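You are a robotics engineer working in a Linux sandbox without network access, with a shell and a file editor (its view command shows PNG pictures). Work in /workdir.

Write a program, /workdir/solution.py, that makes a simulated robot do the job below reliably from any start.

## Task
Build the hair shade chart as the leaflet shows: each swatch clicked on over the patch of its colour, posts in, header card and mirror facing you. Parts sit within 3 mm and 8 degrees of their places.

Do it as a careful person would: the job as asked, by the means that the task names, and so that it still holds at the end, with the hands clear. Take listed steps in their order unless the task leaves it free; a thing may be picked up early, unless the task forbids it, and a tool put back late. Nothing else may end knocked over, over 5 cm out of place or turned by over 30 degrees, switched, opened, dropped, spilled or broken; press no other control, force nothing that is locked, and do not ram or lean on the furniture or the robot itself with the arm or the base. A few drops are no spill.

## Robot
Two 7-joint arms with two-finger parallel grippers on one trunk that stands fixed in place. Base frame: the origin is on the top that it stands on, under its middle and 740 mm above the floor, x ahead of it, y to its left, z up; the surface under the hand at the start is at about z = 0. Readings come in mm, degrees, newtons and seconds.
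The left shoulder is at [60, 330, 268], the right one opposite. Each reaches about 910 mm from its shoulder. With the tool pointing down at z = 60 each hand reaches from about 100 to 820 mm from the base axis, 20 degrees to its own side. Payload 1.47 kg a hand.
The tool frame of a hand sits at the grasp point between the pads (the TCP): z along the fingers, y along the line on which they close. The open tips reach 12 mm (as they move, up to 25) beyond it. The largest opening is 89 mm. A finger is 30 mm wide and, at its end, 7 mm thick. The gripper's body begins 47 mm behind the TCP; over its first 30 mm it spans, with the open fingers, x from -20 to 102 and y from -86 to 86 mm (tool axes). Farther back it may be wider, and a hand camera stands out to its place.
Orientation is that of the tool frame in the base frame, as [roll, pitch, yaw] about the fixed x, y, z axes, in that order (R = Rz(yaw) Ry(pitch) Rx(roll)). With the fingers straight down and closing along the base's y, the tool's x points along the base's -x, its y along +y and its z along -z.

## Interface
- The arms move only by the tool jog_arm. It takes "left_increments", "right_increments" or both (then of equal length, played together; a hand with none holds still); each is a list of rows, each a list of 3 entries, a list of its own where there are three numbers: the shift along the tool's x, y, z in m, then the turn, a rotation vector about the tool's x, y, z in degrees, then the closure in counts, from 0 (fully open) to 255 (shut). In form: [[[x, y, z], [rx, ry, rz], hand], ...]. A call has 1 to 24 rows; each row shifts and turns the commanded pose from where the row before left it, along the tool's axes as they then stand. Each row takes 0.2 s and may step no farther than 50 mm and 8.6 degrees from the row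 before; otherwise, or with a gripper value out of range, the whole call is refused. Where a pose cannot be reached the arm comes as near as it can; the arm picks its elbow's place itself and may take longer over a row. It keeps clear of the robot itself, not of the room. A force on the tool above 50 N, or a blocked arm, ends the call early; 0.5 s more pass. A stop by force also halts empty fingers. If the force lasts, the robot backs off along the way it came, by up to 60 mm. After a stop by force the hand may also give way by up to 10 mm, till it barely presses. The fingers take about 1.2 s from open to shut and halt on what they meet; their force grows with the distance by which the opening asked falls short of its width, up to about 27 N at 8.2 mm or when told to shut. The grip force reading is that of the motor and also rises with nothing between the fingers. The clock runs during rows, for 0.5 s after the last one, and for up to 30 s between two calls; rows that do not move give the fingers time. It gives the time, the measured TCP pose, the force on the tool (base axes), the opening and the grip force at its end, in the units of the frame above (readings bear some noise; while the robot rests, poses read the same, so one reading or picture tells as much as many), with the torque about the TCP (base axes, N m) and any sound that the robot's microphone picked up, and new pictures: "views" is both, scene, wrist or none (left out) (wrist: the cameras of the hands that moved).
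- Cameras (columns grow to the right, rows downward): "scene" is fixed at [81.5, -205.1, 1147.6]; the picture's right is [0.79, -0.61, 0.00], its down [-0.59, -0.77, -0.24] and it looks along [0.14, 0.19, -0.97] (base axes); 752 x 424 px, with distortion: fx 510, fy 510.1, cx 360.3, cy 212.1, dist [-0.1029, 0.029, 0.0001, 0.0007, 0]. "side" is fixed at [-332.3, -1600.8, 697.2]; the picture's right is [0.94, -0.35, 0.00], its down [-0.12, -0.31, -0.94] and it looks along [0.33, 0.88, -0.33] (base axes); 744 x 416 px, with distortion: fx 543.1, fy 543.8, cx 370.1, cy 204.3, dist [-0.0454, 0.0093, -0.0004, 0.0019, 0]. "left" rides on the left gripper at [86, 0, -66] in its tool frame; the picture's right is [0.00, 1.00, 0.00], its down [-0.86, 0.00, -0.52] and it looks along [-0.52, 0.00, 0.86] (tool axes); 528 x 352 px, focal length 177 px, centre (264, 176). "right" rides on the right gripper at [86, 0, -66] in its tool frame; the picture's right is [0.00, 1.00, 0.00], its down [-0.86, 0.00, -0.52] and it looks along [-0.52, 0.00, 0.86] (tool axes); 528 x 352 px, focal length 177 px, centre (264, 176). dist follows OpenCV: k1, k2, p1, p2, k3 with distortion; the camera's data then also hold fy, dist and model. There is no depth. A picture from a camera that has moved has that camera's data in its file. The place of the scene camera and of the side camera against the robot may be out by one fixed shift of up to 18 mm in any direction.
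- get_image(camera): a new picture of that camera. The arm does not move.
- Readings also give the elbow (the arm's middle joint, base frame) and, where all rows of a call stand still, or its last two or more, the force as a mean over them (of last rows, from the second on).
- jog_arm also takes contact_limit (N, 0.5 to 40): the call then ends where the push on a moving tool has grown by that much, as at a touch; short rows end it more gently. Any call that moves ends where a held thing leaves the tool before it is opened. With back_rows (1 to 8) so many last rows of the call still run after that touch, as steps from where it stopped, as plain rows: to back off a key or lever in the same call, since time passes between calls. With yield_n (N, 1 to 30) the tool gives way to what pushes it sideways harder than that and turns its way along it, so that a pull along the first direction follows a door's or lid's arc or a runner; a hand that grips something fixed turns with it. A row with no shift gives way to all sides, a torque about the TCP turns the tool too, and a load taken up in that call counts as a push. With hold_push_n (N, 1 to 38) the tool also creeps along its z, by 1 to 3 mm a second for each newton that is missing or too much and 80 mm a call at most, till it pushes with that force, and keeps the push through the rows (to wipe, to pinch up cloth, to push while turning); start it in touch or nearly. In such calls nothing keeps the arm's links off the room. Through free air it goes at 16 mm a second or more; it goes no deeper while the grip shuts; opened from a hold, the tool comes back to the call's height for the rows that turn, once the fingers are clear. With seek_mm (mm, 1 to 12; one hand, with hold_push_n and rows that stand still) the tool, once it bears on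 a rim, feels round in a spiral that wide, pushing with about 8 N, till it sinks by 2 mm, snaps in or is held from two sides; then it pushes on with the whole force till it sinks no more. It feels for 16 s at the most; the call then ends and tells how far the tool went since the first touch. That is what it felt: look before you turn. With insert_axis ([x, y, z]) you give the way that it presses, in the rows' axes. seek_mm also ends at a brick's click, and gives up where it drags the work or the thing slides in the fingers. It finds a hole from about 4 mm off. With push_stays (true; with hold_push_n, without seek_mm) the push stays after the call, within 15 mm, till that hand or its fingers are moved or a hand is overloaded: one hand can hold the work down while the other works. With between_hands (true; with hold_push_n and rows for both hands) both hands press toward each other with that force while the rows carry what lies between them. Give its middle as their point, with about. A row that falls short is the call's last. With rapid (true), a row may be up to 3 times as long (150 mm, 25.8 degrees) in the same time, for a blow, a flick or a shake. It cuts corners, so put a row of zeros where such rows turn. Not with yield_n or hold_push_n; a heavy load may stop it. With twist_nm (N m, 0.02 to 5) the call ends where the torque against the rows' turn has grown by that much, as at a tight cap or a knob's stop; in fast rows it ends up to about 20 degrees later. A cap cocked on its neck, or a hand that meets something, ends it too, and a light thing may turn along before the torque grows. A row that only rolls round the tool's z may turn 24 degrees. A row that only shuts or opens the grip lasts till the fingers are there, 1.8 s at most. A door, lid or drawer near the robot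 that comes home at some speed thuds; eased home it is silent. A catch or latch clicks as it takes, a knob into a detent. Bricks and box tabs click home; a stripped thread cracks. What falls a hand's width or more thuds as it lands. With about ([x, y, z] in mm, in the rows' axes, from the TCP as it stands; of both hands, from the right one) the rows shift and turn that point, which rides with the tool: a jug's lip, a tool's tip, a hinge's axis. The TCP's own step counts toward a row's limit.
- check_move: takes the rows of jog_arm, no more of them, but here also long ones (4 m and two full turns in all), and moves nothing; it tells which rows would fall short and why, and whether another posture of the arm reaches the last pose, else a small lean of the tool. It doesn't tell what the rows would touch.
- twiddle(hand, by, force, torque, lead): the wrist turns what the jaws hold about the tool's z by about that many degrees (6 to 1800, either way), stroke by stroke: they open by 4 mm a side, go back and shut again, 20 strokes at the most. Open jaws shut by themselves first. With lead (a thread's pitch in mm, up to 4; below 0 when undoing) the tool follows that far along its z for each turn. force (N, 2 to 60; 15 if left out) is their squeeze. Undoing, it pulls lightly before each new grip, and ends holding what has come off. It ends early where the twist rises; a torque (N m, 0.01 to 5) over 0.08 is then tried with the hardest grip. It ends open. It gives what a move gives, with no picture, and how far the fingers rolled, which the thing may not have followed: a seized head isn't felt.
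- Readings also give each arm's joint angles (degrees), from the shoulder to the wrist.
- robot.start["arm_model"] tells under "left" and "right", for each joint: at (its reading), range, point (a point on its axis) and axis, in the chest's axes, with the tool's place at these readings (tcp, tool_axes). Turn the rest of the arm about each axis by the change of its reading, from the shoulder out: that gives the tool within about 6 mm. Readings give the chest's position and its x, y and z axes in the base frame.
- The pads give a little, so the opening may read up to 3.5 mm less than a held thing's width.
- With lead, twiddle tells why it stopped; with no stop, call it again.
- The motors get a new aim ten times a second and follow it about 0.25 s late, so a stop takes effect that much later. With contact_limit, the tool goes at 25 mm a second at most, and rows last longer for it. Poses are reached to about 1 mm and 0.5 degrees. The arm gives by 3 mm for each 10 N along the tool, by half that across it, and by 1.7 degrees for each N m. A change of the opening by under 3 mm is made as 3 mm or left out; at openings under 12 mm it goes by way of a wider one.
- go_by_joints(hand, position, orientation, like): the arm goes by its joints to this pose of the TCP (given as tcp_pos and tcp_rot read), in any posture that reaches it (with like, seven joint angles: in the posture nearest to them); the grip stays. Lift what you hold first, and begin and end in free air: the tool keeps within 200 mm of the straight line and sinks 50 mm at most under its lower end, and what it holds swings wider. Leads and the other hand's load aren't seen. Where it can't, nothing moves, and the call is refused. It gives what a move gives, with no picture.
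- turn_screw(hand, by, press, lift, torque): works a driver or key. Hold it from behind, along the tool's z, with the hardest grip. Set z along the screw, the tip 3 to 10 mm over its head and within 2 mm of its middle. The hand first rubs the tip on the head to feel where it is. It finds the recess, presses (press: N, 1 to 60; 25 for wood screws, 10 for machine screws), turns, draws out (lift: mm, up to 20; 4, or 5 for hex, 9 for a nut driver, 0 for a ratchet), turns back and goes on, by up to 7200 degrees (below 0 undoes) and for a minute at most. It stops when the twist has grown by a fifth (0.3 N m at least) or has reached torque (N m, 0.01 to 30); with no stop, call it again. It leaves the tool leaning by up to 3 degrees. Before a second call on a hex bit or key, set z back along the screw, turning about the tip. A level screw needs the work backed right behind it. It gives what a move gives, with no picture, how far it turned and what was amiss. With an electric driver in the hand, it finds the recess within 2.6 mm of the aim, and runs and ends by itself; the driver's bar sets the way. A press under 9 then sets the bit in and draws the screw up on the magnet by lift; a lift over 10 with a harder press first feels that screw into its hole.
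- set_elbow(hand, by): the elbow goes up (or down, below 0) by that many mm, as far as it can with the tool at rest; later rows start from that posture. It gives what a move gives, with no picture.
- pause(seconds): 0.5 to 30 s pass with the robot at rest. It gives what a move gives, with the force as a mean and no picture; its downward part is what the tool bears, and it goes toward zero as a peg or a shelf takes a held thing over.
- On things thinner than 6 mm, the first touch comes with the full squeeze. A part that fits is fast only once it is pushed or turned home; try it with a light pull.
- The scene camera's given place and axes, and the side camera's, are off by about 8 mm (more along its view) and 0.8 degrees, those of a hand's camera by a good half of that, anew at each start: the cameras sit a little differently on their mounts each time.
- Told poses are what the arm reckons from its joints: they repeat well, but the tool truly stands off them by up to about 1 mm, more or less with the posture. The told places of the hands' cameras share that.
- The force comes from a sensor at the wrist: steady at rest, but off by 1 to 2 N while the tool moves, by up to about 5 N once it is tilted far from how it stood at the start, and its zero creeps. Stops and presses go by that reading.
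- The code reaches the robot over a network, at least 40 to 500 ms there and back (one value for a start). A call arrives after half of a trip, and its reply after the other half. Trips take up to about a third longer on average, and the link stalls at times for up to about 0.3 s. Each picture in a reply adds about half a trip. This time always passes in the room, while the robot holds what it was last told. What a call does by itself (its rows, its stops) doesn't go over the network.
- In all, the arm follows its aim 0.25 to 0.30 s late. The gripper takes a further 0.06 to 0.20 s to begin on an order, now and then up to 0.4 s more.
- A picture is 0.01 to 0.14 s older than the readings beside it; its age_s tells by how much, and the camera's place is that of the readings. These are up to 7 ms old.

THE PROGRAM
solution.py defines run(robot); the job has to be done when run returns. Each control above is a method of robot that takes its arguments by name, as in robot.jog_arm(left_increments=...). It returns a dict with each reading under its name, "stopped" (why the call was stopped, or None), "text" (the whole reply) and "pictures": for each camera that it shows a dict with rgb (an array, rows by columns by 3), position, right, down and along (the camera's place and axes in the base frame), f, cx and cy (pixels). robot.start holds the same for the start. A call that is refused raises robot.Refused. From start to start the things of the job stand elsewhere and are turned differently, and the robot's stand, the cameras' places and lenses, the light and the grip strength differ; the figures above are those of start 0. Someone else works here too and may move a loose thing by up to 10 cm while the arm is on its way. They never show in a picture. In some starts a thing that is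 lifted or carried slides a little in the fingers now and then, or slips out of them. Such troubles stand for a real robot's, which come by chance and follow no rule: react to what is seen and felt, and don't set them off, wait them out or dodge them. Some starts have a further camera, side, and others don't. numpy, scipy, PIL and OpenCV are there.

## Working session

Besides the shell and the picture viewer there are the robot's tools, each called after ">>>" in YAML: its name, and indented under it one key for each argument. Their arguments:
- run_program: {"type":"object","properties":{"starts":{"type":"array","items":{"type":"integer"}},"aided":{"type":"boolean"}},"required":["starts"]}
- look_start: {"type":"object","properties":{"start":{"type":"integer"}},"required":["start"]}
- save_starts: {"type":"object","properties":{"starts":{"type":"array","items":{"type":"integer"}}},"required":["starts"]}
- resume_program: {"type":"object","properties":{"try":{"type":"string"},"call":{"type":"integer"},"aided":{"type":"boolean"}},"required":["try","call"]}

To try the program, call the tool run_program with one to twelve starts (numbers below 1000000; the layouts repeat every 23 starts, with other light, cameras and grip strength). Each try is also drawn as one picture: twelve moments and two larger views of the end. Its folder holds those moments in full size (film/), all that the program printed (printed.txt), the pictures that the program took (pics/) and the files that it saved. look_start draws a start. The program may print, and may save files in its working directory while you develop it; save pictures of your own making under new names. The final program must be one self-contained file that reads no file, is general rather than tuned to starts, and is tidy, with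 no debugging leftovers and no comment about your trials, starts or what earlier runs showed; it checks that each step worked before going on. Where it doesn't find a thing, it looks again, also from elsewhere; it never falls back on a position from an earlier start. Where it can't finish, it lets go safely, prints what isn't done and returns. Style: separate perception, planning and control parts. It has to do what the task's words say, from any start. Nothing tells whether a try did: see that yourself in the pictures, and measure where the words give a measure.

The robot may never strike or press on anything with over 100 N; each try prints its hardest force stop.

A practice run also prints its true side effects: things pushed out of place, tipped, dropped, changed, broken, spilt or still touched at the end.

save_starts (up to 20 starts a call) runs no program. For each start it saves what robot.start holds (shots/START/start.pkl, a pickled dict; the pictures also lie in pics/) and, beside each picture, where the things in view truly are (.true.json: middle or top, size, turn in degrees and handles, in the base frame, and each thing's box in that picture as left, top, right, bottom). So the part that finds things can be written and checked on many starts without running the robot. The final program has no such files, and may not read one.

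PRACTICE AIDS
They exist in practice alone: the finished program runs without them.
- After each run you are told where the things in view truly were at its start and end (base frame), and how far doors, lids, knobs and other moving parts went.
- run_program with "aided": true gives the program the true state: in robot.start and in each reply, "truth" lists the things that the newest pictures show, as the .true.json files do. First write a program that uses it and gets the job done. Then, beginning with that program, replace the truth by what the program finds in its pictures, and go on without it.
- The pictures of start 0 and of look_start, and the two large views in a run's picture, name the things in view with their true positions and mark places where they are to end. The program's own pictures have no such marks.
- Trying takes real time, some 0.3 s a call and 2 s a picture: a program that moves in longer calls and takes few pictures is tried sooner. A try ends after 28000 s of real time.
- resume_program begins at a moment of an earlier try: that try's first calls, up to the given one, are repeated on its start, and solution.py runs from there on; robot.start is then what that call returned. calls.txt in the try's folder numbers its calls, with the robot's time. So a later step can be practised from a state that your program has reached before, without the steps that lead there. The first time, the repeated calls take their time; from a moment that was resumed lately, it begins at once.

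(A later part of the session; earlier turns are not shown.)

```bash
cd /workdir; cat src/c_picture.py src/c_search.py src/d_world.py
```

```text
# =============================================================================
# Perception
# =============================================================================

LOOK_AXES = np.array([(1 / 3, 1, 0), (1 / 3, -1, -1), (1 / 3, 0, 1)], np.float32)


def look_of(rgb):
    """Lightness and two tints (red and blue against green), all as logarithms."""
    return np.log(np.asarray(rgb, np.float32) + 8) @ LOOK_AXES


def blur(image, width):
    """A wide Gaussian blur, done on a smaller copy."""
    small = cv2.resize(image, None, fx=0.25, fy=0.25, interpolation=cv2.INTER_AREA)
    return cv2.resize(cv2.GaussianBlur(small, (0, 0), width / 4), image.shape[1::-1])


def grow(mask, pixels):
    """A mask made wider, or narrower for a negative number."""
    kernel = cv2.getStructuringElement(cv2.MORPH_ELLIPSE, (2 * abs(pixels) + 1,) * 2)
    return (cv2.dilate if pixels > 0 else cv2.erode)(mask.astype(np.uint8), kernel) > 0


def blocked(eye, rays, spheres):
    """Which of the unit rays from an eye meet one of the spheres."""
    offsets = spheres[:, :3] - eye
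    tangents = np.sqrt(np.maximum((offsets ** 2).sum(1) - spheres[:, 3] ** 2, 0))
    return (rays @ offsets.T > tangents).any(-1)


class Picture:
    """A picture with its camera, and with the parts of the robot that were in its way."""

    def __init__(self, shot, side, spheres, hand, error):
        self.side, self.spheres, self.hand = side, spheres, hand
        self.lens = np.array([(shot['f'], 0, shot['cx'] - 0.5), (0, shot.get('fy', shot['f']), shot['cy'] - 0.5),
                              (0, 0, 1)])
        self.rgb = np.asarray(shot['rgb'], np.float32)
        if 'dist' in shot:
            self.rgb = cv2.undistort(self.rgb, self.lens, np.array(shot['dist'], float))
        self.size = np.array(self.rgb.shape[1::-1])
        self.look = look_of(cv2.GaussianBlur(self.rgb, (0, 0), 0.7))
        self.told = shift(*shot['position'])
        self.told[:3, :3] = Rotation.from_matrix(np.c_[shot['right'], shot['down'], shot['along']]).as_matrix()
        self.mount(error)

    def mount(self, error):
        """Correct the told place of the camera, and mask the robot."""
        self.pose = self.told @ error
        self.eye = self.pose[:3, 3]
        coarse = blocked(self.eye, unit(self.rays(4)), self.spheres).astype(np.uint8)
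        self.hidden = grow(cv2.resize(coarse, tuple(self.size)), 4) | grow(self.cover(self.hand), 2)
        self.foreign = self.tell_table()

    def rays(self, stride):
        """The lines of sight of every so many pixels, in the base frame."""
        columns, rows = [np.arange((stride - 1) / 2, size, stride) for size in self.size]
        pixels = np.dstack([*np.meshgrid(columns, rows), np.ones((len(rows), len(columns)))])
        return pixels @ (self.pose[:3, :3] @ np.linalg.inv(self.lens)).T

    def ground(self, stride):
        """Where those lines meet the table's plane."""
        rays = self.rays(stride)
        return self.eye[:2] - self.eye[2] * rays[..., :2] / np.minimum(rays[..., 2:], -1e-3)

    def pixels(self, seen):
        """Pixels of points that are given in the camera's frame."""
        return seen @ self.lens[:2].T / np.maximum(seen[..., 2:], 1.0)

    def project(self, points):
        return self.pixels(carry(inverse(self.pose), points))

    def sample(self, image, pixels, outside=0.0, method=cv2.INTER_LINEAR):
        """Values of an image at an array (rows, columns, 2) of pixels."""
        return cv2.remap(image, pixels.astype(np.float32), None, method, borderValue=[outside] * 3)

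    def shows(self, pixels, cover=False):
        """Which pixels lie inside the picture, hidden neither by the robot nor by a mask."""
        inside = ((pixels > 3) & (pixels < self.size - 4)).all(-1)
        column, row = np.moveaxis(pixels.clip(0, self.size - 1).round().astype(int), -1, 0)
        return inside & ~(self.hidden | cover)[row, column]

    def cover(self, pieces):
        """The mask of convex pieces that are given by their corners."""
        mask = np.zeros(self.rgb.shape[:2], np.uint8)
        for corners in pieces:
            seen = carry(inverse(self.pose), corners)
            front, behind = seen[seen[:, 2] > 10], seen[seen[:, 2] <= 10]
            if len(front):
                cuts = [near + (front - near) * (10 - near[2]) / (front[:, 2:] - near[2]) for near in behind]
                outline = cv2.convexHull((self.pixels(np.concatenate([front, *cuts])) * 8).astype(np.int32))
                cv2.fillConvexPoly(mask, outline, 1, shift=3)
        return mask > 0

    def silhouette(self, solid, pose):
        return self.cover([carry(pose, piece.corners) for piece in solid.pieces])

    def tell_table(self):
        """Give each pixel a number from 0 (bare table) to 1 (something else).

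        The table is the least red of the large surfaces.  Its look is followed
        through shade and glare from the pixels around.
        """
        smooth = cv2.GaussianBlur(self.look, (0, 0), 2)
        lit = ~self.hidden & grow(smooth[..., 0] > np.median(smooth[..., 0][~self.hidden]) - 0.9, -3)
        bare = grow(lit & (smooth[..., 1] < np.percentile(smooth[..., 1][lit], 3) + 0.04), -1)
        self.table = np.median(smooth[bare if bare.any() else lit], 0)
        for _ in range(3):
            weight = bare.astype(np.float32)
            off = self.look - (blur(self.look * weight[..., None], 16) + 0.05 * self.table) / (blur(weight, 16)[..., None] + 0.05)
            off[..., 0] /= np.where(off[..., 0] > 0, 0.25, 0.6)
            off[..., 1] /= np.where(off[..., 1] > 0, 0.045, 0.09)
            off[..., 2] /= 0.08
            distance = np.linalg.norm(off, axis=-1)
            bare = grow(cv2.GaussianBlur(distance, (0, 0), 1.5) < 1.0, -1) & ~self.hidden
        return (distance - 1.1).clip(0, 1)

    def table_points(self):
        """Places on the largest stretches of bare table."""
        bare = grow((self.foreign < 0.2) & ~self.hidden, -4)
        count, labels, stats, _ = cv2.connectedComponentsWithStats(bare.astype(np.uint8))
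        areas = stats[:, cv2.CC_STAT_AREA] * (np.arange(count) > 0)
        ground = self.ground(1)[(areas > max(1500, 0.2 * areas.max()))[labels]]
        return ground[np.linalg.norm(ground - self.eye[:2], axis=1) < 1.6 * self.eye[2]]


# ---- fitting a solid's edges ------------------------------------------------

def find_edges(picture, seen, along, reach):
    """For edge points in a camera's frame: their normals, how far along these an edge lies, and its strength."""
    pixels = picture.pixels(seen)
    tangents = unit(picture.pixels(seen + 0.5 * along) - pixels)
    normals = tangents[:, ::-1] * [-1, 1]
    steps = np.arange(-reach - 1, reach + 1.01, 0.25)
    across = pixels[:, None] + steps[:, None] * normals[:, None]
    profiles = sum(picture.sample(picture.rgb, across + aside * tangents[:, None], method=cv2.INTER_CUBIC)
                   for aside in (-0.8, 0, 0.8)) / 3
    slopes, steps = np.linalg.norm(profiles[:, 6:] - profiles[:, :-6], axis=2), steps[4:-4]
    before, middle, after = slopes[:, :-2], slopes[:, 1:-1], slopes[:, 2:]
    peaks = np.where((middle > before) & (middle >= after), middle, 0)
    best = np.arange(len(seen)), (np.sqrt(peaks) * np.exp(-0.7 * (steps / reach) ** 2)).argmax(1)
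    between = (before - after)[best] / np.minimum((before - 2 * middle + after)[best], -1e-6)
    return normals, steps[best[1]] + between.clip(-1, 1) / 8, peaks[best]


def fit_edges(solid, pictures, placing, spread, reaches, others=()):
    """Fit some numbers so that a solid's edges lie on those in the pictures.

    placing(numbers, picture) is the solid's pose in the picture's camera frame,
    spread tells how far each number may be from zero, and reaches how many pixels
    away edges are sought in each round.  Edges under the other things are left
    out.  Gives the numbers and the share of the edges that were met.
    """
    spread = np.asarray(spread, float)
    numbers, free, met = np.zeros(len(spread)), np.flatnonzero(spread), 0.0
    covers = [grow(picture.cover([carry(thing.pose, piece.corners) for thing in others for piece in thing.solid.pieces]), 3)
              for picture in pictures]
    for reach in reaches:
        effects, misses, strengths = [], [], []
        for picture, cover in zip(pictures, covers):
            pose = placing(numbers, picture)
            points, along = solid.seen_edges(inverse(pose)[:3, 3])
            shown = picture.shows(picture.pixels(carry(pose, points)), cover)
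            if shown.any():
                points, seen = points[shown], carry(pose, points[shown])
                normals, miss, strength = find_edges(picture, seen, along[shown] @ pose[:3, :3].T, reach)
                nudged = [carry(placing(numbers + 0.01 * nudge, picture), points) for nudge in np.eye(len(spread))[free]]
                effects.append(((picture.pixels(np.array(nudged)) - picture.pixels(seen)) * normals).sum(-1).T / 0.01)
                misses.append(miss)
                strengths.append(strength)
        if sum(map(len, misses)) < 12:
            return numbers, 0.0
        effect, miss, clear = np.concatenate(effects), np.concatenate(misses), np.concatenate(strengths) > 9
        step, stiffness = np.zeros(len(free)), spread[free] ** -2.0
        for _ in range(6):
            weights = clear / (1 + ((miss - effect @ step) / max(0.4, reach / 4)) ** 2)
            step = np.linalg.solve(effect.T @ (effect * weights[:, None]) + np.diag(stiffness),
                                   effect.T @ (weights * miss) - stiffness * numbers[free])
        numbers[free] += step
        met = (clear & (np.abs(miss - effect @ step) < 0.8)).mean()
    return numbers, met


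SLIDING = (8, 8, 0, 0, 0, 8)  # how a thing on a level face may be off: x, y, z and turns about them
ROUGH, FINE = (5, 4, 3, 2, 1.5, 1.5), (2.5, 2, 1.5, 1.5)


def refine(solid, pose, pictures, spread=SLIDING, reaches=ROUGH, frame=None, others=()):
    """A better pose, moved within a frame (else about the solid's middle), and the share of edges met."""
    frame = shift(*carry(pose, solid.middle)) if frame is None else frame
    within = inverse(frame) @ pose
    numbers, met = fit_edges(solid, pictures, lambda numbers, picture: inverse(picture.pose) @ frame @ twist(numbers) @ within,
                             spread, reaches, others)
    return frame @ twist(numbers) @ within, met


# ---- searching the table ----------------------------------------------------

class Area:
    """The table, or the part of it around a place, with what the pictures say about the space above it.

    Lines of sight that meet a known thing or miss the table say nothing.
    """

    def __init__(self, world, pictures, known, cell, around=None):
        low, high = (world.outline.min(0), world.outline.max(0)) if around is None else (around[:2] - 220, around[:2] + 220)
        self.cell, self.layers = cell, {}
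        self.places = np.dstack(np.meshgrid(*[np.arange(start, end, cell) for start, end in zip(low, high)]))
        self.views = []
        for picture in pictures:
            ground = picture.ground(4)
            useful = (world.inside(ground) > 8) & (np.linalg.norm(ground - picture.eye[:2], axis=-1) < 2 * picture.eye[2])
            useful = cv2.resize(useful.astype(np.uint8), tuple(picture.size)) > 0
            covered = picture.cover([carry(thing.pose, piece.corners) for thing in known for piece in thing.solid.pieces])
            foreign = cv2.GaussianBlur(picture.foreign, (0, 0), 0.8)
            useful &= ~picture.hidden & ~(grow(covered, 2) & (foreign > 0.1))
            self.views.append((picture, np.dstack([foreign, useful]).astype(np.float32)))

    def layer(self, height):
        """At a height: how foreign the pictures look on average, and in the picture where they look least so."""
        if height not in self.layers:
            points = np.dstack([self.places, np.full(self.places.shape[:2], height)])
            total, count, least = np.zeros((3, *points.shape[:2]), np.float32)
            least += 2
            for picture, image in self.views:
                foreign, useful = np.moveaxis(picture.sample(image, picture.project(points)), -1, 0)
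                useful = useful > 0.9
                total, count = total + foreign * useful, count + useful
                least = np.where(useful, np.minimum(least, foreign), least)
            self.layers[height] = (total + 0.03) / (count + 0.1), np.where(count > 0, least, 0.3)
        return self.layers[height]

    def search(self, solid, heights, yaws, count, rest=np.eye(4)):
        """The likeliest poses of a solid that rests on the table: filled inside, bare around."""
        half = int((solid.radius + 6 * self.cell) / self.cell)
        patch = grid(*[np.arange(-half, half + 1) * self.cell] * 2)[:, ::-1]
        rest = shift(*-carry(rest, solid.middle)[:2]) @ rest
        scores = np.zeros((len(yaws), *self.places.shape[:2]), np.float32)
        for height in heights:
            mean, least = self.layer(height)
            gaps = solid.gap(carry(inverse(rest), np.c_[patch, np.full(len(patch), height)]))
            gaps = gaps.reshape(2 * half + 1, -1).astype(np.float32) / self.cell
            for score, yaw in zip(scores, yaws):
                turned = cv2.warpAffine(gaps, cv2.getRotationMatrix2D((half, half), -yaw, 1), gaps.shape, borderValue=99)
                inside, around = (turned < 0.2).astype(np.float32), ((turned > 1) & (turned < 4)).astype(np.float32)
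                score += cv2.filter2D(mean, -1, inside / inside.sum(), borderType=cv2.BORDER_CONSTANT) / len(heights)
                score -= cv2.filter2D(least, -1, around / around.sum(), borderType=cv2.BORDER_REPLICATE) / len(heights)
        found = []
        for _ in range(count):
            turn_index, row, column = np.unravel_index(scores.argmax(), scores.shape)
            found.append((scores[turn_index, row, column], flat(*self.places[row, column], yaws[turn_index]) @ rest))
            scores[:, np.linalg.norm(self.places - self.places[row, column], axis=-1) < max(22, solid.radius / 2)] = -1
        return found


@dataclass(eq=False)
class Thing:
    name: str
    solid: Solid
    pose: np.ndarray
    colour: np.ndarray = None
    fitted: bool = False  # whether it sits in its place on the board


class World:
    """What is known of the table and of the things on it."""

    TALLEST = 290.0  # nothing on the table reaches higher

    def __init__(self):
        self.things, self.board = [], None
        self.floor = self.TALLEST  # the arms keep above this until the things are found
        self.outline = np.zeros((0, 2))
        self.table_sides = self.walls = None

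    def besides(self, *things):
        return [thing for thing in self.things if thing not in things]

    def hides(self, eye, points):
        """Which points lie behind a thing."""
        depths = [thing.solid.entry(carry(inverse(thing.pose), eye), (points - eye) @ thing.pose[:3, :3])
                  for thing in self.things if thing.solid.high[2] > 40 and thing.solid.radius > 70]
        return np.min(depths + [np.ones(len(points))], 0) < 0.9

    def widen(self, picture):
        """Add the bare table that a picture shows.  Walls may stand anywhere beyond it, except behind the robot."""
        points = np.r_[self.outline, picture.table_points(), block((-30, 150), 700, (0,))[:, :2]]
        self.outline = cv2.approxPolyDP(cv2.convexHull(points.astype(np.float32)), 4, True)[:, 0].astype(float)
        self.table_sides = ConvexHull(self.outline).equations
        self.walls = ConvexHull(np.r_[self.outline, [(-450, -560), (-450, 560)]]).equations

    def inside(self, places):
        """How far places lie inside the table's edge."""
        return -(places[..., :2] @ self.table_sides[:, :2].T + self.table_sides[:, 2]).max(-1)

    def gap(self, points, ignore=(), table=True):
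        """The free distance around points; far things are left out."""
        gaps = -(points[:, :2] @ self.walls[:, :2].T + self.walls[:, 2]).max(1)
        if table:
            gaps = np.minimum(gaps, points[:, 2] - self.floor)
        low = np.flatnonzero(points[:, 2] < self.TALLEST + 90)
        for thing in self.things:
            if thing not in ignore:
                local = carry(inverse(thing.pose), points[low])
                near = ((local > thing.solid.low - 90) & (local < thing.solid.high + 90)).all(1)
                if near.any():
                    gaps[low[near]] = np.minimum(gaps[low[near]], thing.solid.gap(local[near]))
        return gaps
```

```bash
cd /workdir; cat src/d_xfind.py src/e_planning.py src/f_planner.py
```

```text
# ---- finding the things ------------------------------------------------------

# For each kind of part: its name, the heights at which it is sought, and the turns that leave its outline much the same.
KINDS = {SWATCH: ('swatch', (8,), (0, 180)), POST: ('post', (30, 60, 90), (0, 45, 90, 135)),
         MIRROR: ('mirror', (6, 55, 70, 85), (0, 180))}
LABEL_SPOTS = grid(np.linspace(-9, 9, 7), (-9, -6, 6, 9), [18])
HAIR_SPOTS = grid((-4, 0, 4), np.linspace(-44, -22, 6), [12])
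PATCH_SPOTS = grid((-18, -15, 15, 18), np.linspace(-8, 8, 5), [BOARD_TOP])
PRINT_SPOTS = grid(np.linspace(-70, 70, 57), [-2.5], np.linspace(30, 76, 16))


def best_turn(solid, pose, pictures, turns, *settings, **options):
    """Refine a pose from several turns about the solid's middle; gives the best pose and its share of edges met."""
    middle = shift(*carry(pose, solid.middle))
    return max((refine(solid, middle @ turn(z=yaw) @ inverse(middle) @ pose, pictures, *settings, **options) for yaw in turns),
               key=lambda fit: fit[1])


def calibrate(board, pictures):
    """The mounting error of one hand's camera, the board's pose as it sees it, and the share of edges met."""
    numbers, met = fit_edges(BOARD, pictures, lambda numbers, picture:
                             inverse(picture.told @ twist(numbers[:6])) @ board @ flat(*numbers[6:]),
                             (4, 4, 4, 0.5, 0.5, 0.5, 8, 8, 3), (8, 6, *ROUGH))
    return twist(numbers[:6]), board @ flat(*numbers[6:]), met


def find_board(world, pictures):
    """The board's rough pose; None if it does not show."""
    pose = Area(world, pictures, [], 8).search(BOARD, [10], range(0, 180, 5), 1)[0][1]
    own = max(([picture for picture in pictures if picture.side == side] for side in ('left', 'right')), key=len)
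    poses = [refine(BOARD, pose @ turn(z=yaw), pictures, reaches=(8, 6, 4, 3))[0] for yaw in (0, 180)]
    _, pose, met = max((calibrate(pose, own) for pose in poses), key=lambda fit: fit[2])
    return pose if met > 0.7 else None


def find_large(world, pictures, solid, heights):
    """The pose of a large thing; None if it does not show."""
    pose = Area(world, pictures, world.things, 6).search(solid, heights, range(0, 360, 5), 1)[0][1]
    pose, met = best_turn(solid, pose, pictures, (0, 180), (20, 20, 0, 0, 0, 8), (10, 8, 6, *ROUGH), others=world.things)
    return pose if met > 0.5 else None


def find_card(rack, pictures):
    """The pose of the card that stands or leans in the rack; None if it does not show."""
    slot = rack @ shift(z=4)
    pose, met = max((refine(CARD, slot @ shift(y=aside) @ turn(x=lean), pictures, (4, 2, 0, 4, 0, 1), frame=slot)
                     for aside, lean in grid((-2, 2), (-6, -3, 0, 3, 6))), key=lambda fit: fit[1])
    return max((pose, pose @ turn(z=180)), key=lambda pose: print_evidence(pose, pictures)) if met > 0.5 else None


def print_evidence(card, pictures):
    """Above zero if the face of the card that is at the front in a pose shows print, below if it is blank."""
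    contrasts = []
    for picture in pictures:
        pixels = picture.project(carry(card, PRINT_SPOTS))
        shown = picture.shows(pixels)
        if shown.mean() > 0.7 and unit(carry(inverse(card), picture.eye) - CARD.middle)[1] < -0.4:
            contrasts.append(np.ptp(np.percentile(picture.sample(picture.look, pixels[shown][None])[0, :, 0], (10, 90))))
    return np.median(contrasts) - 0.3 if contrasts else 0.0


def find_parts(world, pictures, wanted, around=None):
    """Loose parts that are not yet known, at most so many of each solid, anywhere or around a place."""
    area, candidates, found = Area(world, pictures, world.things, 3, around), [], []
    for solid, count in wanted.items():
        name, heights, turns = KINDS[solid]
        for score, pose in area.search(solid, heights, range(0, 45 if solid is POST else 360, 15), count + 3):
            pose, met = best_turn(solid, pose, pictures, turns, (6, 6, 0, 0, 0, 15), ROUGH[2:], others=world.things)
            if score > 0.55 and met > 0.6:
                candidates.append((score + 2 * met, Thing(name, solid, pose)))
    for _, part in sorted(candidates, key=lambda candidate: -candidate[0]):
        middle = carry(part.pose, part.solid.middle * [1, 1, 0.1])
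        free = all(other.solid.gap(carry(inverse(other.pose), middle)) > 8 for other in found + world.things)
        if free and sum(other.solid is part.solid for other in found) < wanted[part.solid]:
            found.append(part)
    return found


def find_clutter(world, pictures):
    """Boxes, a little taller than a post, around whatever else stands on the table."""
    area = Area(world, pictures, world.things, 4)
    mean, least = area.layer(10)
    count, labels = cv2.connectedComponents(grow(grow((mean > 0.6) & (least > 0.4), -3), 3).astype(np.uint8))
    outlines = [cv2.convexHull(area.places[labels == label].astype(np.float32))[:, 0] for label in range(1, count)]
    return [Thing('clutter', Solid(Piece([(x, y, z) for x, y in outline for z in (0, POST_HEIGHT + 2)], None)), np.eye(4))
            for outline in outlines]


def colour_at(points, pictures):
    """The usual look of a patch of points, against that of the table."""
    looks = []
    for picture in sorted(pictures, key=lambda picture: np.linalg.norm(picture.eye - points[0])):
        pixels = picture.project(points)
        if picture.shows(pixels).all():
            looks.append(np.median(picture.sample(picture.look, pixels[None])[0], 0) - picture.table)
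    return np.median(looks[:7], 0) if looks else np.zeros(3)


def swatch_colour(pose, pictures):
    return (colour_at(carry(pose, LABEL_SPOTS), pictures) + colour_at(carry(pose, HAIR_SPOTS), pictures)) / 2


def pair_colours(first, second):
    """For each of the first colours, the number of its match among the second."""
    first, second = [(colours - np.mean(colours, 0)) / np.std(colours, 0) * [0.6, 1, 1] for colours in (first, second)]
    return linear_sum_assignment(cdist(first, second, 'sqeuclidean'))[1]


def has_gone(thing, picture):
    """Whether a picture shows bare table where a thing should be."""
    inner = grow(picture.silhouette(thing.solid, thing.pose), -1) & ~picture.hidden
    return inner.sum() > 60 and picture.foreign[inner].mean() < 0.3


def board_offset(world, pictures, others):
    """What turns a pose as some pictures show it into the pose that it has against the known board."""
    board = world.board.pose
    seen, _ = refine(BOARD, board, pictures, (1.5, 1.5, 0.3, 0.1, 0.1, 0.3), ROUGH[2:], board, others)
    return board @ inverse(seen)


def fit_in_hand(solid, pose, tool, pictures):
    """The pose of a held part and the share of edges met.  Only two cameras can tell how it has slid."""
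    pads = tool @ shift(z=15)
    if len(pictures) == 1 and solid is not CARD:
        return refine(solid, pose, pictures, (1, 0.5, 0.1, 0.1, 0.1, 0.5), ROUGH[2:], pads)
    starts = [pads @ shift(z=slide) @ turn(y=swing) @ inverse(pads) @ pose for slide, swing in grid((0, 5), (0, -6, 6))]
    return max((refine(solid, start, pictures, (4, 0.5, 4, 0.5, 5, 1), ROUGH, pads) for start in starts), key=lambda fit: fit[1])


# =============================================================================
# Planning
# =============================================================================

CAMERA_MOUNT = shift(86, 0, -66) @ turn(y=-31.1) @ turn(z=90)  # the hand's camera in the tool frame
DOWN = turn(y=180)  # fingers down, closing along y
GAZE = turn(y=-18) @ DOWN @ turn(z=90)  # a camera that has what lies below it clear of the fingers
OPEN = 88.8
ELBOWS = (0, -35, 35, -70, 70)  # angles of the third joint that are tried
FOLDS = ((-45, 0, 125, 0, 100), (-15, 0, 105, 0, 90), (-40, 0, 90, 0, 100))  # joints 2 to 6 of an arm held high
MAST = np.concatenate([beads(*capsule) for capsule in MAST_CAPSULES])


@dataclass(eq=False)
class Viewpoint:
    arm: 'Arm'
    posture: np.ndarray
    camera: np.ndarray


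class Arm:
    """The joints and the body of one arm.  Postures are given as rows of seven angles."""

    def __init__(self, side, start):
        model = start['arm_model'][side]
        chest = shift(*start['chest position'])
        chest[:3, :3] = np.array(start['chest axes']).T
        self.side, self.rest, self.limits = side, np.array(model['at']), np.array(model['range'])
        self.points, self.axes = carry(chest, model['point']), unit(np.array(model['axis']) @ chest[:3, :3].T)
        self.tcp = shift(*model['tcp'])
        self.tcp[:3, :3] = Rotation.from_matrix(np.array(model['tool_axes']).T).as_matrix()
        self.tcp = chest @ self.tcp
        self.spins = np.zeros((7, 4, 4))
        for spin, point, axis in zip(self.spins, self.points, self.axes):
            spin[:3, :3] = np.cross(np.eye(3), axis)
            spin[:3, 3] = np.cross(point, axis)
        self.foot, self.sense = self.points[0] * [1, 1, 0], np.sign(self.axes[0, 2])
        upright = self.frames(np.zeros((1, 7)))[0]
        spheres, links = [], []
        for link, *capsule in ARM_CAPSULES:
            for *centre, radius in beads(*capsule):
                spheres.append([*carry(inverse(upright[link]), self.foot + np.multiply(centre, [1, self.sense, 1])), radius])
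                links.append(link)
        self.spheres, self.links = np.array(spheres), np.array(links)
        self.posture, self.opening, self.load = self.rest, OPEN, None  # kept up to date by the control

    def frames(self, postures):
        """How each link has moved from the posture of the arm's model."""
        angles = np.radians(postures - self.rest)[..., None, None]
        steps = np.eye(4) + np.sin(angles) * self.spins + (1 - np.cos(angles)) * (self.spins @ self.spins)
        frames = [np.broadcast_to(np.eye(4), steps[:, 0].shape)]
        for joint in range(7):
            frames.append(frames[-1] @ steps[:, joint])
        return np.stack(frames, 1)

    def tool(self, postures):
        return self.frames(postures)[:, -1] @ self.tcp

    def body(self, postures, opening, load=None):
        """Centres, radii and link numbers of the spheres of the arm, the hand and its load (link 8)."""
        hand = hand_spheres(opening)
        load = np.zeros((0, 4)) if load is None else load
        carried = np.r_[hand, load]
        centres = np.r_[self.spheres[:, :3], carry(self.tcp, carried[:, :3])]
        links = np.r_[self.links, np.full(len(hand), 7), np.full(len(load), 8)]
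        frames = self.frames(postures)
        moved = [centres[links == link] @ frames[:, min(link, 7), :3, :3].swapaxes(1, 2) + frames[:, min(link, 7), None, :3, 3]
                 for link in range(9)]
        return np.concatenate(moved, 1), np.r_[self.spheres[:, 3], carried[:, 3]], links

    def spheres_now(self, last_link):
        """The larger spheres (x, y, z, radius) of the arm as it stands, up to a link."""
        centres, radii, links = self.body(self.posture[None], self.opening, self.load)
        return np.c_[centres[0], radii][(links <= last_link) & ((radii > 5) | (links == 8))]

    def seeds(self, poses, elbow):
        """Postures with the elbow up from which to search for these tool poses."""
        wrist = poses[:, :3, 3] - 250 * poses[:, :3, 2] - self.foot
        postures = np.tile([0.0, 0, 0, 110, 0, 70, 0], (len(poses), 1))
        postures[:, 0], postures[:, 2] = self.sense * np.degrees(np.arctan2(wrist[:, 1], wrist[:, 0])) - 0.7 * elbow, elbow
        across = np.einsum('nij,ni->nj', self.tool(postures)[:, :3, :3], poses[:, :3, 0])
        roll = np.sign(self.axes[6] @ self.tcp[:3, 2])
        postures[:, 6] = roll * np.degrees(np.arctan2(across[:, 1], across[:, 0]))
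        return postures

    def solve(self, poses, seeds):
        """Postures for tool poses with the third joint as in the seeds, and which of them are good."""
        postures, errors = np.array(seeds, float), np.full(len(poses), np.inf)
        for _ in range(30):
            busy = np.flatnonzero(errors > 0.1)
            if not len(busy):
                break
            frames = self.frames(postures[busy])
            tool, goal = frames[:, -1] @ self.tcp, poses[busy]
            axes = (frames[:, :7, :3, :3] @ self.axes[:, :, None])[..., 0]
            points = (frames[:, :7, :3, :3] @ self.points[:, :, None])[..., 0] + frames[:, :7, :3, 3]
            effect = np.concatenate([np.cross(axes, tool[:, None, :3, 3] - points), 250 * axes], -1)
            effect[:, 2] = 0
            miss = np.c_[goal[:, :3, 3] - tool[:, :3, 3], 125 * np.cross(tool[:, :3, :3], goal[:, :3, :3], axis=1).sum(2)]
            errors[busy] = np.linalg.norm((goal - tool)[:, :3] * [100, 100, 100, 1], axis=(1, 2))
            step = np.degrees(effect @ np.linalg.solve(effect.swapaxes(1, 2) @ effect + 100 * np.eye(6), miss[..., None]))[..., 0]
            postures[busy] += step * 25 / np.maximum(np.abs(step).max(1, keepdims=True), 25)
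        postures[:, 6] = (postures[:, 6] + 180) % 360 - 180
        return postures, (errors < 1) & (self.slack(postures) > 10)

    def slack(self, postures):
        """How many degrees the nearest joint limit is away."""
        return np.minimum(postures - self.limits[:, 0], self.limits[:, 1] - postures).min(-1)


class Planner:
    """Finds postures and ways that keep the arms clear of the room and of each other."""

    MARGIN = 12.0  # what a hand or its load keeps free in passing

    def __init__(self, world, arms):
        self.world, self.arms = world, arms

    def other(self, arm):
        return self.arms[arm is self.arms[0]]

    def clearance(self, arm, postures, opening, load=None, touched=(), alone=False):
        """The least free distance in each posture.

        The fingers and the load may come near the touched things, if any, and then
        near the table too.  When alone, the other arm counts as parked away.
        """
        centres, radii, links = arm.body(postures, opening, load)
        fine = (links == 8) | (radii < 6)
        radii = radii + np.where(links < 7, 10, np.where(fine, 0, 3))
        moving, inner, outer = links >= 3, links <= 2, links >= 5
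        gaps = [self.world.gap(centres[:, chosen].reshape(-1, 3), ignore, not ignore).reshape(len(postures), -1) - radii[chosen]
                for chosen, ignore in ((fine, touched), (moving & ~fine, ()))]
        fixed = np.r_[MAST, self.other(arm).spheres_now(1 if alone else 8)]
        to_fixed = (cdist(centres[:, moving].reshape(-1, 3), fixed[:, :3]) - fixed[:, 3]).min(1)
        gaps.append(to_fixed.reshape(len(postures), -1) - radii[moving] - np.where(fine[moving], 0, 6))
        to_own = np.linalg.norm(centres[:, outer, None] - centres[:, None, inner], axis=-1) - radii[inner]
        gaps.append(to_own.min(2) - radii[outer] + 8)
        return np.concatenate(gaps, 1).min(1)

    def free_postures(self, arm, poses):
        """For each pose of the open hand the plainest posture in free air, and which poses have one."""
        found, done = np.zeros((len(poses), 7)), np.zeros(len(poses), bool)
        near = np.linalg.norm(poses[:, :3, 3] - 150 * poses[:, :3, 2] - arm.points[1], axis=1) < 800
        for elbow in ELBOWS:
            left = np.flatnonzero(near & ~done)
            postures, good = arm.solve(poses[left], arm.seeds(poses[left], elbow))
            if good.any():
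                good[good] = self.clearance(arm, postures[good], OPEN, alone=True) > self.MARGIN
            found[left[good]], done[left[good]] = postures[good], True
        return found, done

    @staticmethod
    def travel(first, second):
        return np.linalg.norm((first - second) * [1, 1, 0.7, 0.7, 0.4, 0.4, 0.3], axis=-1)

    def passable(self, arm, first, second):
        """Whether the straight way by the joints is clear; near its ends it need only get no tighter."""
        postures = np.linspace(first, second, int(self.travel(first, second)) + 3)
        clear = self.clearance(arm, postures, arm.opening, arm.load)
        gone = np.r_[0, np.linalg.norm(np.diff(arm.tool(postures)[:, :3, 3], axis=0), axis=1).cumsum()]
        needed = np.minimum(self.MARGIN, np.minimum(clear[0] + 0.1 * gone, clear[-1] + 0.1 * (gone[-1] - gone)))
        return (clear > needed - 2).all()

    def route(self, arm, goal):
        """Postures that lead the arm to a goal, each within an easy step of the last; None if there are none."""
        ends = np.array([arm.posture, goal])
        rises = np.repeat([shift(z=rise) for rise in (50, 110, 200, 300)], 2, axis=0)
        raised, good = arm.solve(rises @ np.tile(arm.tool(ends), (4, 1, 1)), np.tile(ends, (4, 1)))
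        folded = [np.r_[turned, shape, ends[:, 6].mean()] for turned in np.linspace(*ends[:, 0], 3) for shape in FOLDS]
        stops = np.r_[raised[good], folded]
        stops = np.r_[ends, stops[self.clearance(arm, stops, arm.opening, arm.load) > self.MARGIN]]
        costs, tried = self.travel(stops[:, None], stops) + 20, {}
        while True:
            lengths, before = dijkstra(costs, indices=0, return_predecessors=True)
            if np.isinf(lengths[1]):
                return None
            way = [1]
            while way[0]:
                way.insert(0, before[way[0]])
            for step in zip(way, way[1:]):
                if step not in tried:
                    tried[step] = self.passable(arm, *stops[list(step)])
                if not tried[step]:
                    costs[step] = costs[step[::-1]] = np.inf
                    break
            else:
                return [posture for step in zip(way, way[1:]) for posture in self.split(arm, *stops[list(step)])]

    def split(self, arm, first, second):
        """Halve a step until the tool stays near its straight line."""
        path = arm.tool(np.linspace(first, second, 9))[:, :3, 3]
        bulge = np.linalg.norm(path - np.linspace(path[0], path[-1], 9), axis=1).max()
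        if bulge < 130 and path[:, 2].min() > path[[0, -1], 2].min() - 30:
            return [second]
        middle = (first + second) / 2
        return self.split(arm, first, middle) + self.split(arm, middle, second)

    def distance_between(self, idle, parkings, arm, postures):
        """How far the idle arm, in each of some postures, stays from the other in all of its postures."""
        busy, busy_radii, _ = arm.body(postures, OPEN, arm.load)
        centres, radii, links = idle.body(parkings, idle.opening)
        big, busy_big = (links >= 2) & (radii > 5), (busy_radii > 5) | (busy_radii < 1)
        gaps = cdist(centres[:, big].reshape(-1, 3), busy[:, busy_big].reshape(-1, 3)) - np.tile(busy_radii[busy_big], len(postures))
        return (gaps.min(1).reshape(len(parkings), -1) - radii[big]).min(1)

    def parkings(self, idle, arm, postures):
        """Resting postures for the idle arm, the best one first, that leave room for the other's postures."""
        parkings = np.array([np.r_[-idle.sense * turned, shape, 0] for turned in range(-30, 151, 20) for shape in FOLDS])
        parkings = parkings[self.clearance(idle, parkings, idle.opening, alone=True) > self.MARGIN]
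        room = np.minimum(self.distance_between(idle, parkings, arm, postures), 220)
        return parkings[np.argsort(0.1 * self.travel(parkings, idle.posture) - room)]

    def viewpoints(self, cameras, arms):
        """The postures that bring the camera of one of the arms to some of these poses."""
        options = []
        for arm in arms:
            postures, good = self.free_postures(arm, cameras @ inverse(CAMERA_MOUNT))
            options += [Viewpoint(arm, posture, camera) for posture, camera in zip(postures[good], cameras[good])]
        return options

    def high_viewpoints(self):
        """Views down on the table from above everything that stands on it."""
        places = grid(np.arange(-100, 800, 150), np.arange(-750, 751, 150))
        return self.viewpoints(np.array([flat(x, y, yaw) @ shift(z=420) @ GAZE for x, y in places[self.world.inside(places) > 60]
                                         for yaw in range(0, 360, 60)]), self.arms)

    def viewpoints_on(self, points, arms, distances, slants):
        """Views from all round that show most of some points, a little above the picture's middle."""
        cameras = [shift(*points.mean(0)) @ turn(z=yaw) @ turn(y=-slant) @ shift(z=distance) @ GAZE
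                   for yaw, distance, slant in grid(range(0, 360, 30), distances, slants)]
        return [view for view in self.viewpoints(np.array(cameras), arms) if self.in_sight(view, points).mean() > 0.7]

    def in_sight(self, view, points):
        """Which points a viewpoint will show, clear of the fingers, the robot's body and the large things."""
        seen = carry(inverse(view.camera), points)
        across, down = seen[:, :2].T / np.maximum(seen[:, 2], 1)
        centres, radii, links = view.arm.body(view.posture[None], OPEN)
        spheres = np.r_[np.c_[centres[0], radii][links < 7], self.other(view.arm).spheres_now(1), MAST]
        eye = view.camera[:3, 3]
        framed = (np.abs(across) < 1.4) & (down > -0.92) & (down < 0.12)
        return framed & ~blocked(eye, unit(points - eye), spheres) & ~self.world.hides(eye, points)
```

```bash
cd /workdir; cat src/g_grips.py src/h_control.py
```

```text
# ---- gripping and carrying parts --------------------------------------------

class Grip:
    """A pinch on a part: at the origin of a frame, along its y, with the hand leaning about that line."""

    def __init__(self, frame, width, lean, cost, play=15):
        self.tool = frame @ turn(y=lean) @ DOWN @ shift(z=10 - finger_tip(width))
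        self.width, self.way_out = width, frame[:3, 2]
        self.cost = cost + (lean / 12) ** 2
        self.opening, self.release = max(width + play, 32), max(width + 8, 16)

    def hover(self, pose, rise=None):
        """The tool backed away from the part; by default until it is above all small things."""
        tip = carry(pose @ self.tool, (0, 0, finger_tip(self.width)))
        way_out = pose[:3, :3] @ self.way_out
        return shift(*way_out * (max(60, (122 - tip[2]) / way_out[2]) if rise is None else rise)) @ pose @ self.tool


def grips(frame, width, leans, cost=0.0, play=15):
    """Pinches with the camera on either side."""
    return [Grip(frame @ turn(z=yaw), width, lean, cost, play) for yaw in (0, 180) for lean in leans]


def swatch_grips(leans, rolls=(0,), cost=0.0, play=15):
    """The head is held by its sides, with the fingertips just above its underside."""
    found = []
    for lean, roll in grid(leans, rolls):
        height = 3 + 15 * abs(np.sin(np.radians(lean))) + 10 * np.cos(np.radians(lean)) + 0.4 * abs(roll)
        found += grips(shift(z=height) @ turn(y=roll) @ turn(z=90), 26, [lean], cost, play)
    return found


LEANS = (0, 15, -15, 28, -28, 40, -40, 52)
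GRIPS = {
    SWATCH: swatch_grips(LEANS) + swatch_grips(LEANS[:5], cost=8, play=8),
    POST: grips(shift(z=72), 16, LEANS) + grips(shift(z=72) @ turn(z=90), 20, LEANS, cost=1),
    MIRROR: grips(shift(*DISC[:3, 3]) @ turn(z=90), 58, LEANS) + grips(DISC @ shift(z=10), 8, LEANS, cost=6),
    CARD: [grip for along in (0, -40, 40) for grip in grips(shift(along, 0, 66), 5, LEANS[:5], cost=abs(along) / 5)]}
ASKEW_GRIPS = {SWATCH: swatch_grips((0, 20, -20, 38, -38, 50), (-15, 15), cost=8, play=12)}  # only to fetch a part from a tight spot
FEET = [(x, y, 6, 9) for x, y in grid((-8, 8), (-8, 8))]
FILLINGS = {SWATCH: beads((0, 0, 9), (0, -50, 9), 15),
            POST: np.r_[beads((0, 0, 30), (0, 0, 96), 13), FEET],
            MIRROR: np.r_[[(*DISC[:3, 3], 30), (0, 0, 28, 12)], FEET],
            CARD: np.concatenate([beads((-102, 0, z), (102, 0, z), 8) for z in (6, 42, 79)])}
LIFTS = {SWATCH: 52, POST: 52, MIRROR: 52, CARD: 105}  # how high above its place a part is carried


def load_of(solid, held):
    """Spheres in the tool frame that fill a part which sits in the hand with a pose."""
    return np.c_[carry(held, FILLINGS[solid][:, :3]), FILLINGS[solid][:, 3]]


@dataclass
class Reach:
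    """How a hand comes down on a part and lifts it."""
    cost: float
    postures: np.ndarray  # from hovering (first) by the grip to the lifted part (last)


@dataclass
class Transfer:
    cost: float
    arm: Arm
    grip: Grip
    goal: np.ndarray
    pick: Reach
    place: Reach


class Errand:
    """Plans how a part gets to its goal: directly, or by way of a free spot where it is gripped anew."""

    EASY = 18.0  # a transfer that costs no more is taken as it is

    def __init__(self, planner, part, failed=()):
        self.planner, self.world, self.part, self.failed = planner, planner.world, part, list(failed)
        self.reaches = {}

    def reach(self, arm, grip, pose, opening):
        key = arm, grip, pose.tobytes(), opening
        if key not in self.reaches:
            self.reaches[key] = self.find_reach(arm, grip, pose, opening)
        return self.reaches[key]

    def find_reach(self, arm, grip, pose, opening):
        top, bottom = grip.hover(pose), grip.hover(pose, 0)
        tools = np.array([shift(*share * (top - bottom)[:3, 3]) @ bottom for share in (1, 0.7, 0.45, 0.2, 0)]
                         + [shift(z=share * LIFTS[self.part.solid]) @ bottom for share in (0.5, 1)])
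        load, best = load_of(self.part.solid, inverse(grip.tool)), None
        touched = [self.part, self.world.board]
        holders = touched + [thing for thing in self.world.things
                             if thing.solid.gap(carry(inverse(thing.pose) @ pose, self.part.solid.corners)).min() < 4]
        for elbow in ELBOWS:
            if best and best.cost <= abs(elbow) / 12:
                break
            postures, good = arm.solve(tools, arm.seeds(tools, elbow))
            if good.all() and np.ptp(postures, axis=0).max() < 60:
                clear = min(self.planner.clearance(arm, postures[:5], opening, None, touched, alone=True).min(),
                            self.planner.clearance(arm, postures[5:], grip.width, load, holders, alone=True).min() + 5)
                cost = abs(elbow) / 12 + 2 * max(0, 9 - clear) + 0.5 * max(0, 25 - arm.slack(postures).min())
                if clear > 0 and (not best or cost < best.cost):
                    best = Reach(cost, postures)
        return best

    def direct(self, start, goals, choices, limit=np.inf):
        """The cheapest transfer from a pose to one of some goals; None if there is none within a cost."""
        options = [(grip.cost + 6 * self.failed.count((arm, grip)) + np.linalg.norm(start[:3, 3] - arm.foot) / 400, arm, grip)
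                   for arm in self.planner.arms for grip in choices]
        best = None
        for cost, arm, grip in sorted(options, key=lambda option: option[0]):
            pick = cost < limit and self.reach(arm, grip, start, grip.opening)
            for goal in goals if pick and cost + pick.cost < limit else ():
                place = self.reach(arm, grip, goal, grip.release)
                total = cost + pick.cost + place.cost if place else np.inf
                if total < limit:
                    best, limit = Transfer(total, arm, grip, goal, pick, place), total
        return best

    def free_spots(self):
        """Places with room all round, those near the part and near the board first."""
        places = grid(*[np.arange(low, high, 30) for low, high in zip(self.world.outline.min(0), self.world.outline.max(0))], [30])
        places = places[self.world.inside(places) > 70]
        room = self.world.gap(places, [self.part], table=False)
        robot = (cdist(places[:, :2], [(0, 0), *[arm.foot[:2] for arm in self.planner.arms]]) - [110, 150, 150]).min(1)
        room = np.minimum(room, robot)
        away = cdist(places, [self.part.pose[:3, 3], self.world.board.pose[:3, 3]]).sum(1)
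        spots = []
        for index in np.argsort(away - 8 * np.minimum(room, 90)):
            if room[index] > 55 and all(np.linalg.norm(places[index, :2] - spot) > 90 for spot in spots):
                spots.append(places[index, :2])
        return spots[:8]

    def plan(self, goals):
        """The next transfer of the part; None if it cannot be brought to any of the goals."""
        solid, start = self.part.solid, self.part.pose
        best = self.direct(start, goals, GRIPS[solid])
        limit = best.cost - 5 if best else np.inf
        if limit < self.EASY or solid is CARD:
            return best
        for spot in self.free_spots():
            for yaw in (0, 45, -45, 90, -90, 135, -135, 180):
                stop = flat(*spot, heading(start) + yaw) @ shift(*-solid.middle[:2])
                first = self.direct(start, [stop], GRIPS[solid] + ASKEW_GRIPS.get(solid, []), limit)
                if first and self.direct(stop, goals, GRIPS[solid], 12):
                    best, limit = first, first.cost - 5
                    if limit < self.EASY:
                        return best
        return best


# =============================================================================
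# Control
# =============================================================================


class Trouble(Exception):
    """A step did not work out; what it was after may be tried again."""


class Hand:
    """Moves one arm and reads its sensors."""

    WIDTHS, COUNTS = (0, 4.8, 15.6, 26.4, 36.4, 54.4, 71.6, OPEN), (255, 240, 210, 180, 150, 100, 50, 0)

    def __init__(self, rig, arm):
        self.rig, self.arm, self.side = rig, arm, arm.side
        self.closure = 0
        self.camera_error = np.eye(4)
        self.aim = self.pose  # the pose that the arm was last told

    def reading(self, name):
        return np.array(self.rig.reply[f'{self.side}_{name}'], float)

    @property
    def pose(self):
        pose = shift(*self.reading('tcp_pos'))
        pose[:3, :3] = Rotation.from_euler('xyz', self.reading('tcp_rot'), degrees=True).as_matrix()
        return pose

    def go(self, posture, halvings=2):
        """Go straight by the joints.  If that is refused, go in halves, and at last by rows along the same way."""
        start, goal = self.arm.posture, self.arm.tool(posture[None])[0]
        angles = Rotation.from_matrix(goal[:3, :3]).as_euler('xyz', degrees=True)
        try:
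            arrived = not self.rig.call('go_by_joints', hand=self.side, position=goal[:3, 3].tolist(),
                                        orientation=angles.tolist(), like=posture.tolist())['stopped']
            self.aim = goal if arrived else self.pose
        except self.rig.robot.Refused:
            if halvings:
                self.go((start + posture) / 2, halvings - 1)
                return self.go(posture, halvings - 1)
            arrived = self.follow(self.arm.tool(np.linspace(start, posture, int(np.abs(posture - start).sum() / 3) + 2)[1:]))
        if not arrived:
            raise Trouble(f'the {self.side} arm was stopped on its way')

    def jog(self, steps, **options):
        """Play rows of jog_arm, each given as a shift and a rotation vector."""
        rows = [[(step[:3] / 1000).tolist(), step[3:].tolist(), self.closure] for step in steps]
        return self.rig.call('jog_arm', **{f'{self.side}_increments': rows}, **options)

    def follow(self, poses, **options):
        """Go through poses that lie close together; tells whether the hand got to the last without being stopped."""
        steps = [untwist(inverse(before) @ after) for before, after in zip([self.aim, *poses], poses)]
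        arrived = all(not self.jog(steps[first:first + 24], **options)['stopped'] for first in range(0, len(steps), 24))
        arrived = arrived and apart(self.pose, poses[-1])[0] < 5
        self.aim = poses[-1] if arrived else self.pose
        return arrived

    def feel(self, goal, stride=30.0, **options):
        """Go straight towards a pose; tells whether the hand got there."""
        step = untwist(inverse(self.aim) @ goal)
        count = int(max(np.linalg.norm(step[:3]) / stride, np.linalg.norm(step[3:]) / 6)) + 1
        return self.follow([self.aim @ twist(step * (done + 1) / count) for done in range(count)], **options)

    def move(self, goal, stride=30.0, **options):
        if not self.feel(goal, stride, **options):
            raise Trouble(f'the {self.side} hand was stopped')

    def press(self, force, **options):
        """Push straight down; gives the reply."""
        reply = self.jog(np.zeros((8, 6)), hold_push_n=force, insert_axis=(-self.aim[2, :3]).tolist(), **options)
        self.aim = self.pose
        return reply

    def set_opening(self, width):
        closure = int(np.interp(width, self.WIDTHS, self.COUNTS))
        if closure != self.closure:
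            self.closure = closure
            self.jog(np.zeros((1, 6)))

    def picture(self):
        shot = self.rig.robot.get_image(camera=self.side)['pictures'][self.side]
        return self.rig.picture(shot, self)


class Rig:
    """The robot: both hands, and the planner that keeps them clear."""

    def __init__(self, robot, world):
        self.robot, self.reply = robot, robot.start
        arms = [Arm(side, robot.start) for side in ('left', 'right')]
        self.hands = {arm: Hand(self, arm) for arm in arms}
        self.planner = Planner(world, arms)
        self.take(robot.start)

    def take(self, reply):
        self.reply = reply
        for arm, hand in self.hands.items():
            arm.posture, arm.opening = hand.reading('joint angles'), float(hand.reading('gripper_width'))
        return reply

    def call(self, name, **arguments):
        return self.take(getattr(self.robot, name)(**arguments))

    def picture(self, shot, hand=None):
        """Make a picture from a shot of a hand's camera, or of a fixed one."""
        spheres = [arm.spheres_now(6 if other is hand else 7) for arm, other in self.hands.items()]
        pieces = [carry(other.pose, corners) for arm, other in self.hands.items() for corners in hand_pieces(arm.opening)]
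        return Picture(shot, hand and hand.side, np.concatenate([MAST, *spheres]), pieces,
                       hand.camera_error if hand else np.eye(4))

    def travel(self, arm, posture):
        """Bring an arm to a posture by a clear way; tells whether there was one."""
        route = self.planner.route(arm, posture)
        for stop in route or ():
            self.hands[arm].go(stop)
        return route is not None

    def make_room(self, arm, postures, room):
        """Park the other arm if it is near the way through some postures."""
        idle, stops = self.planner.other(arm), [arm.posture, *postures]
        way = np.concatenate([np.linspace(*ends, 5) for ends in zip(stops, stops[1:])])
        if idle.load is None and self.planner.distance_between(idle, idle.posture[None], arm, way)[0] < room:
            any(self.travel(idle, parking) for parking in self.planner.parkings(idle, arm, way)[:4])

    def bring(self, arm, posture, room=60):
        """Bring an arm to a posture, parking the other as needed."""
        for room in (room, np.inf):
            self.make_room(arm, [posture], room)
            if self.travel(arm, posture):
                return
        raise Trouble(f'there is no clear way for the {arm.side} arm')
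```

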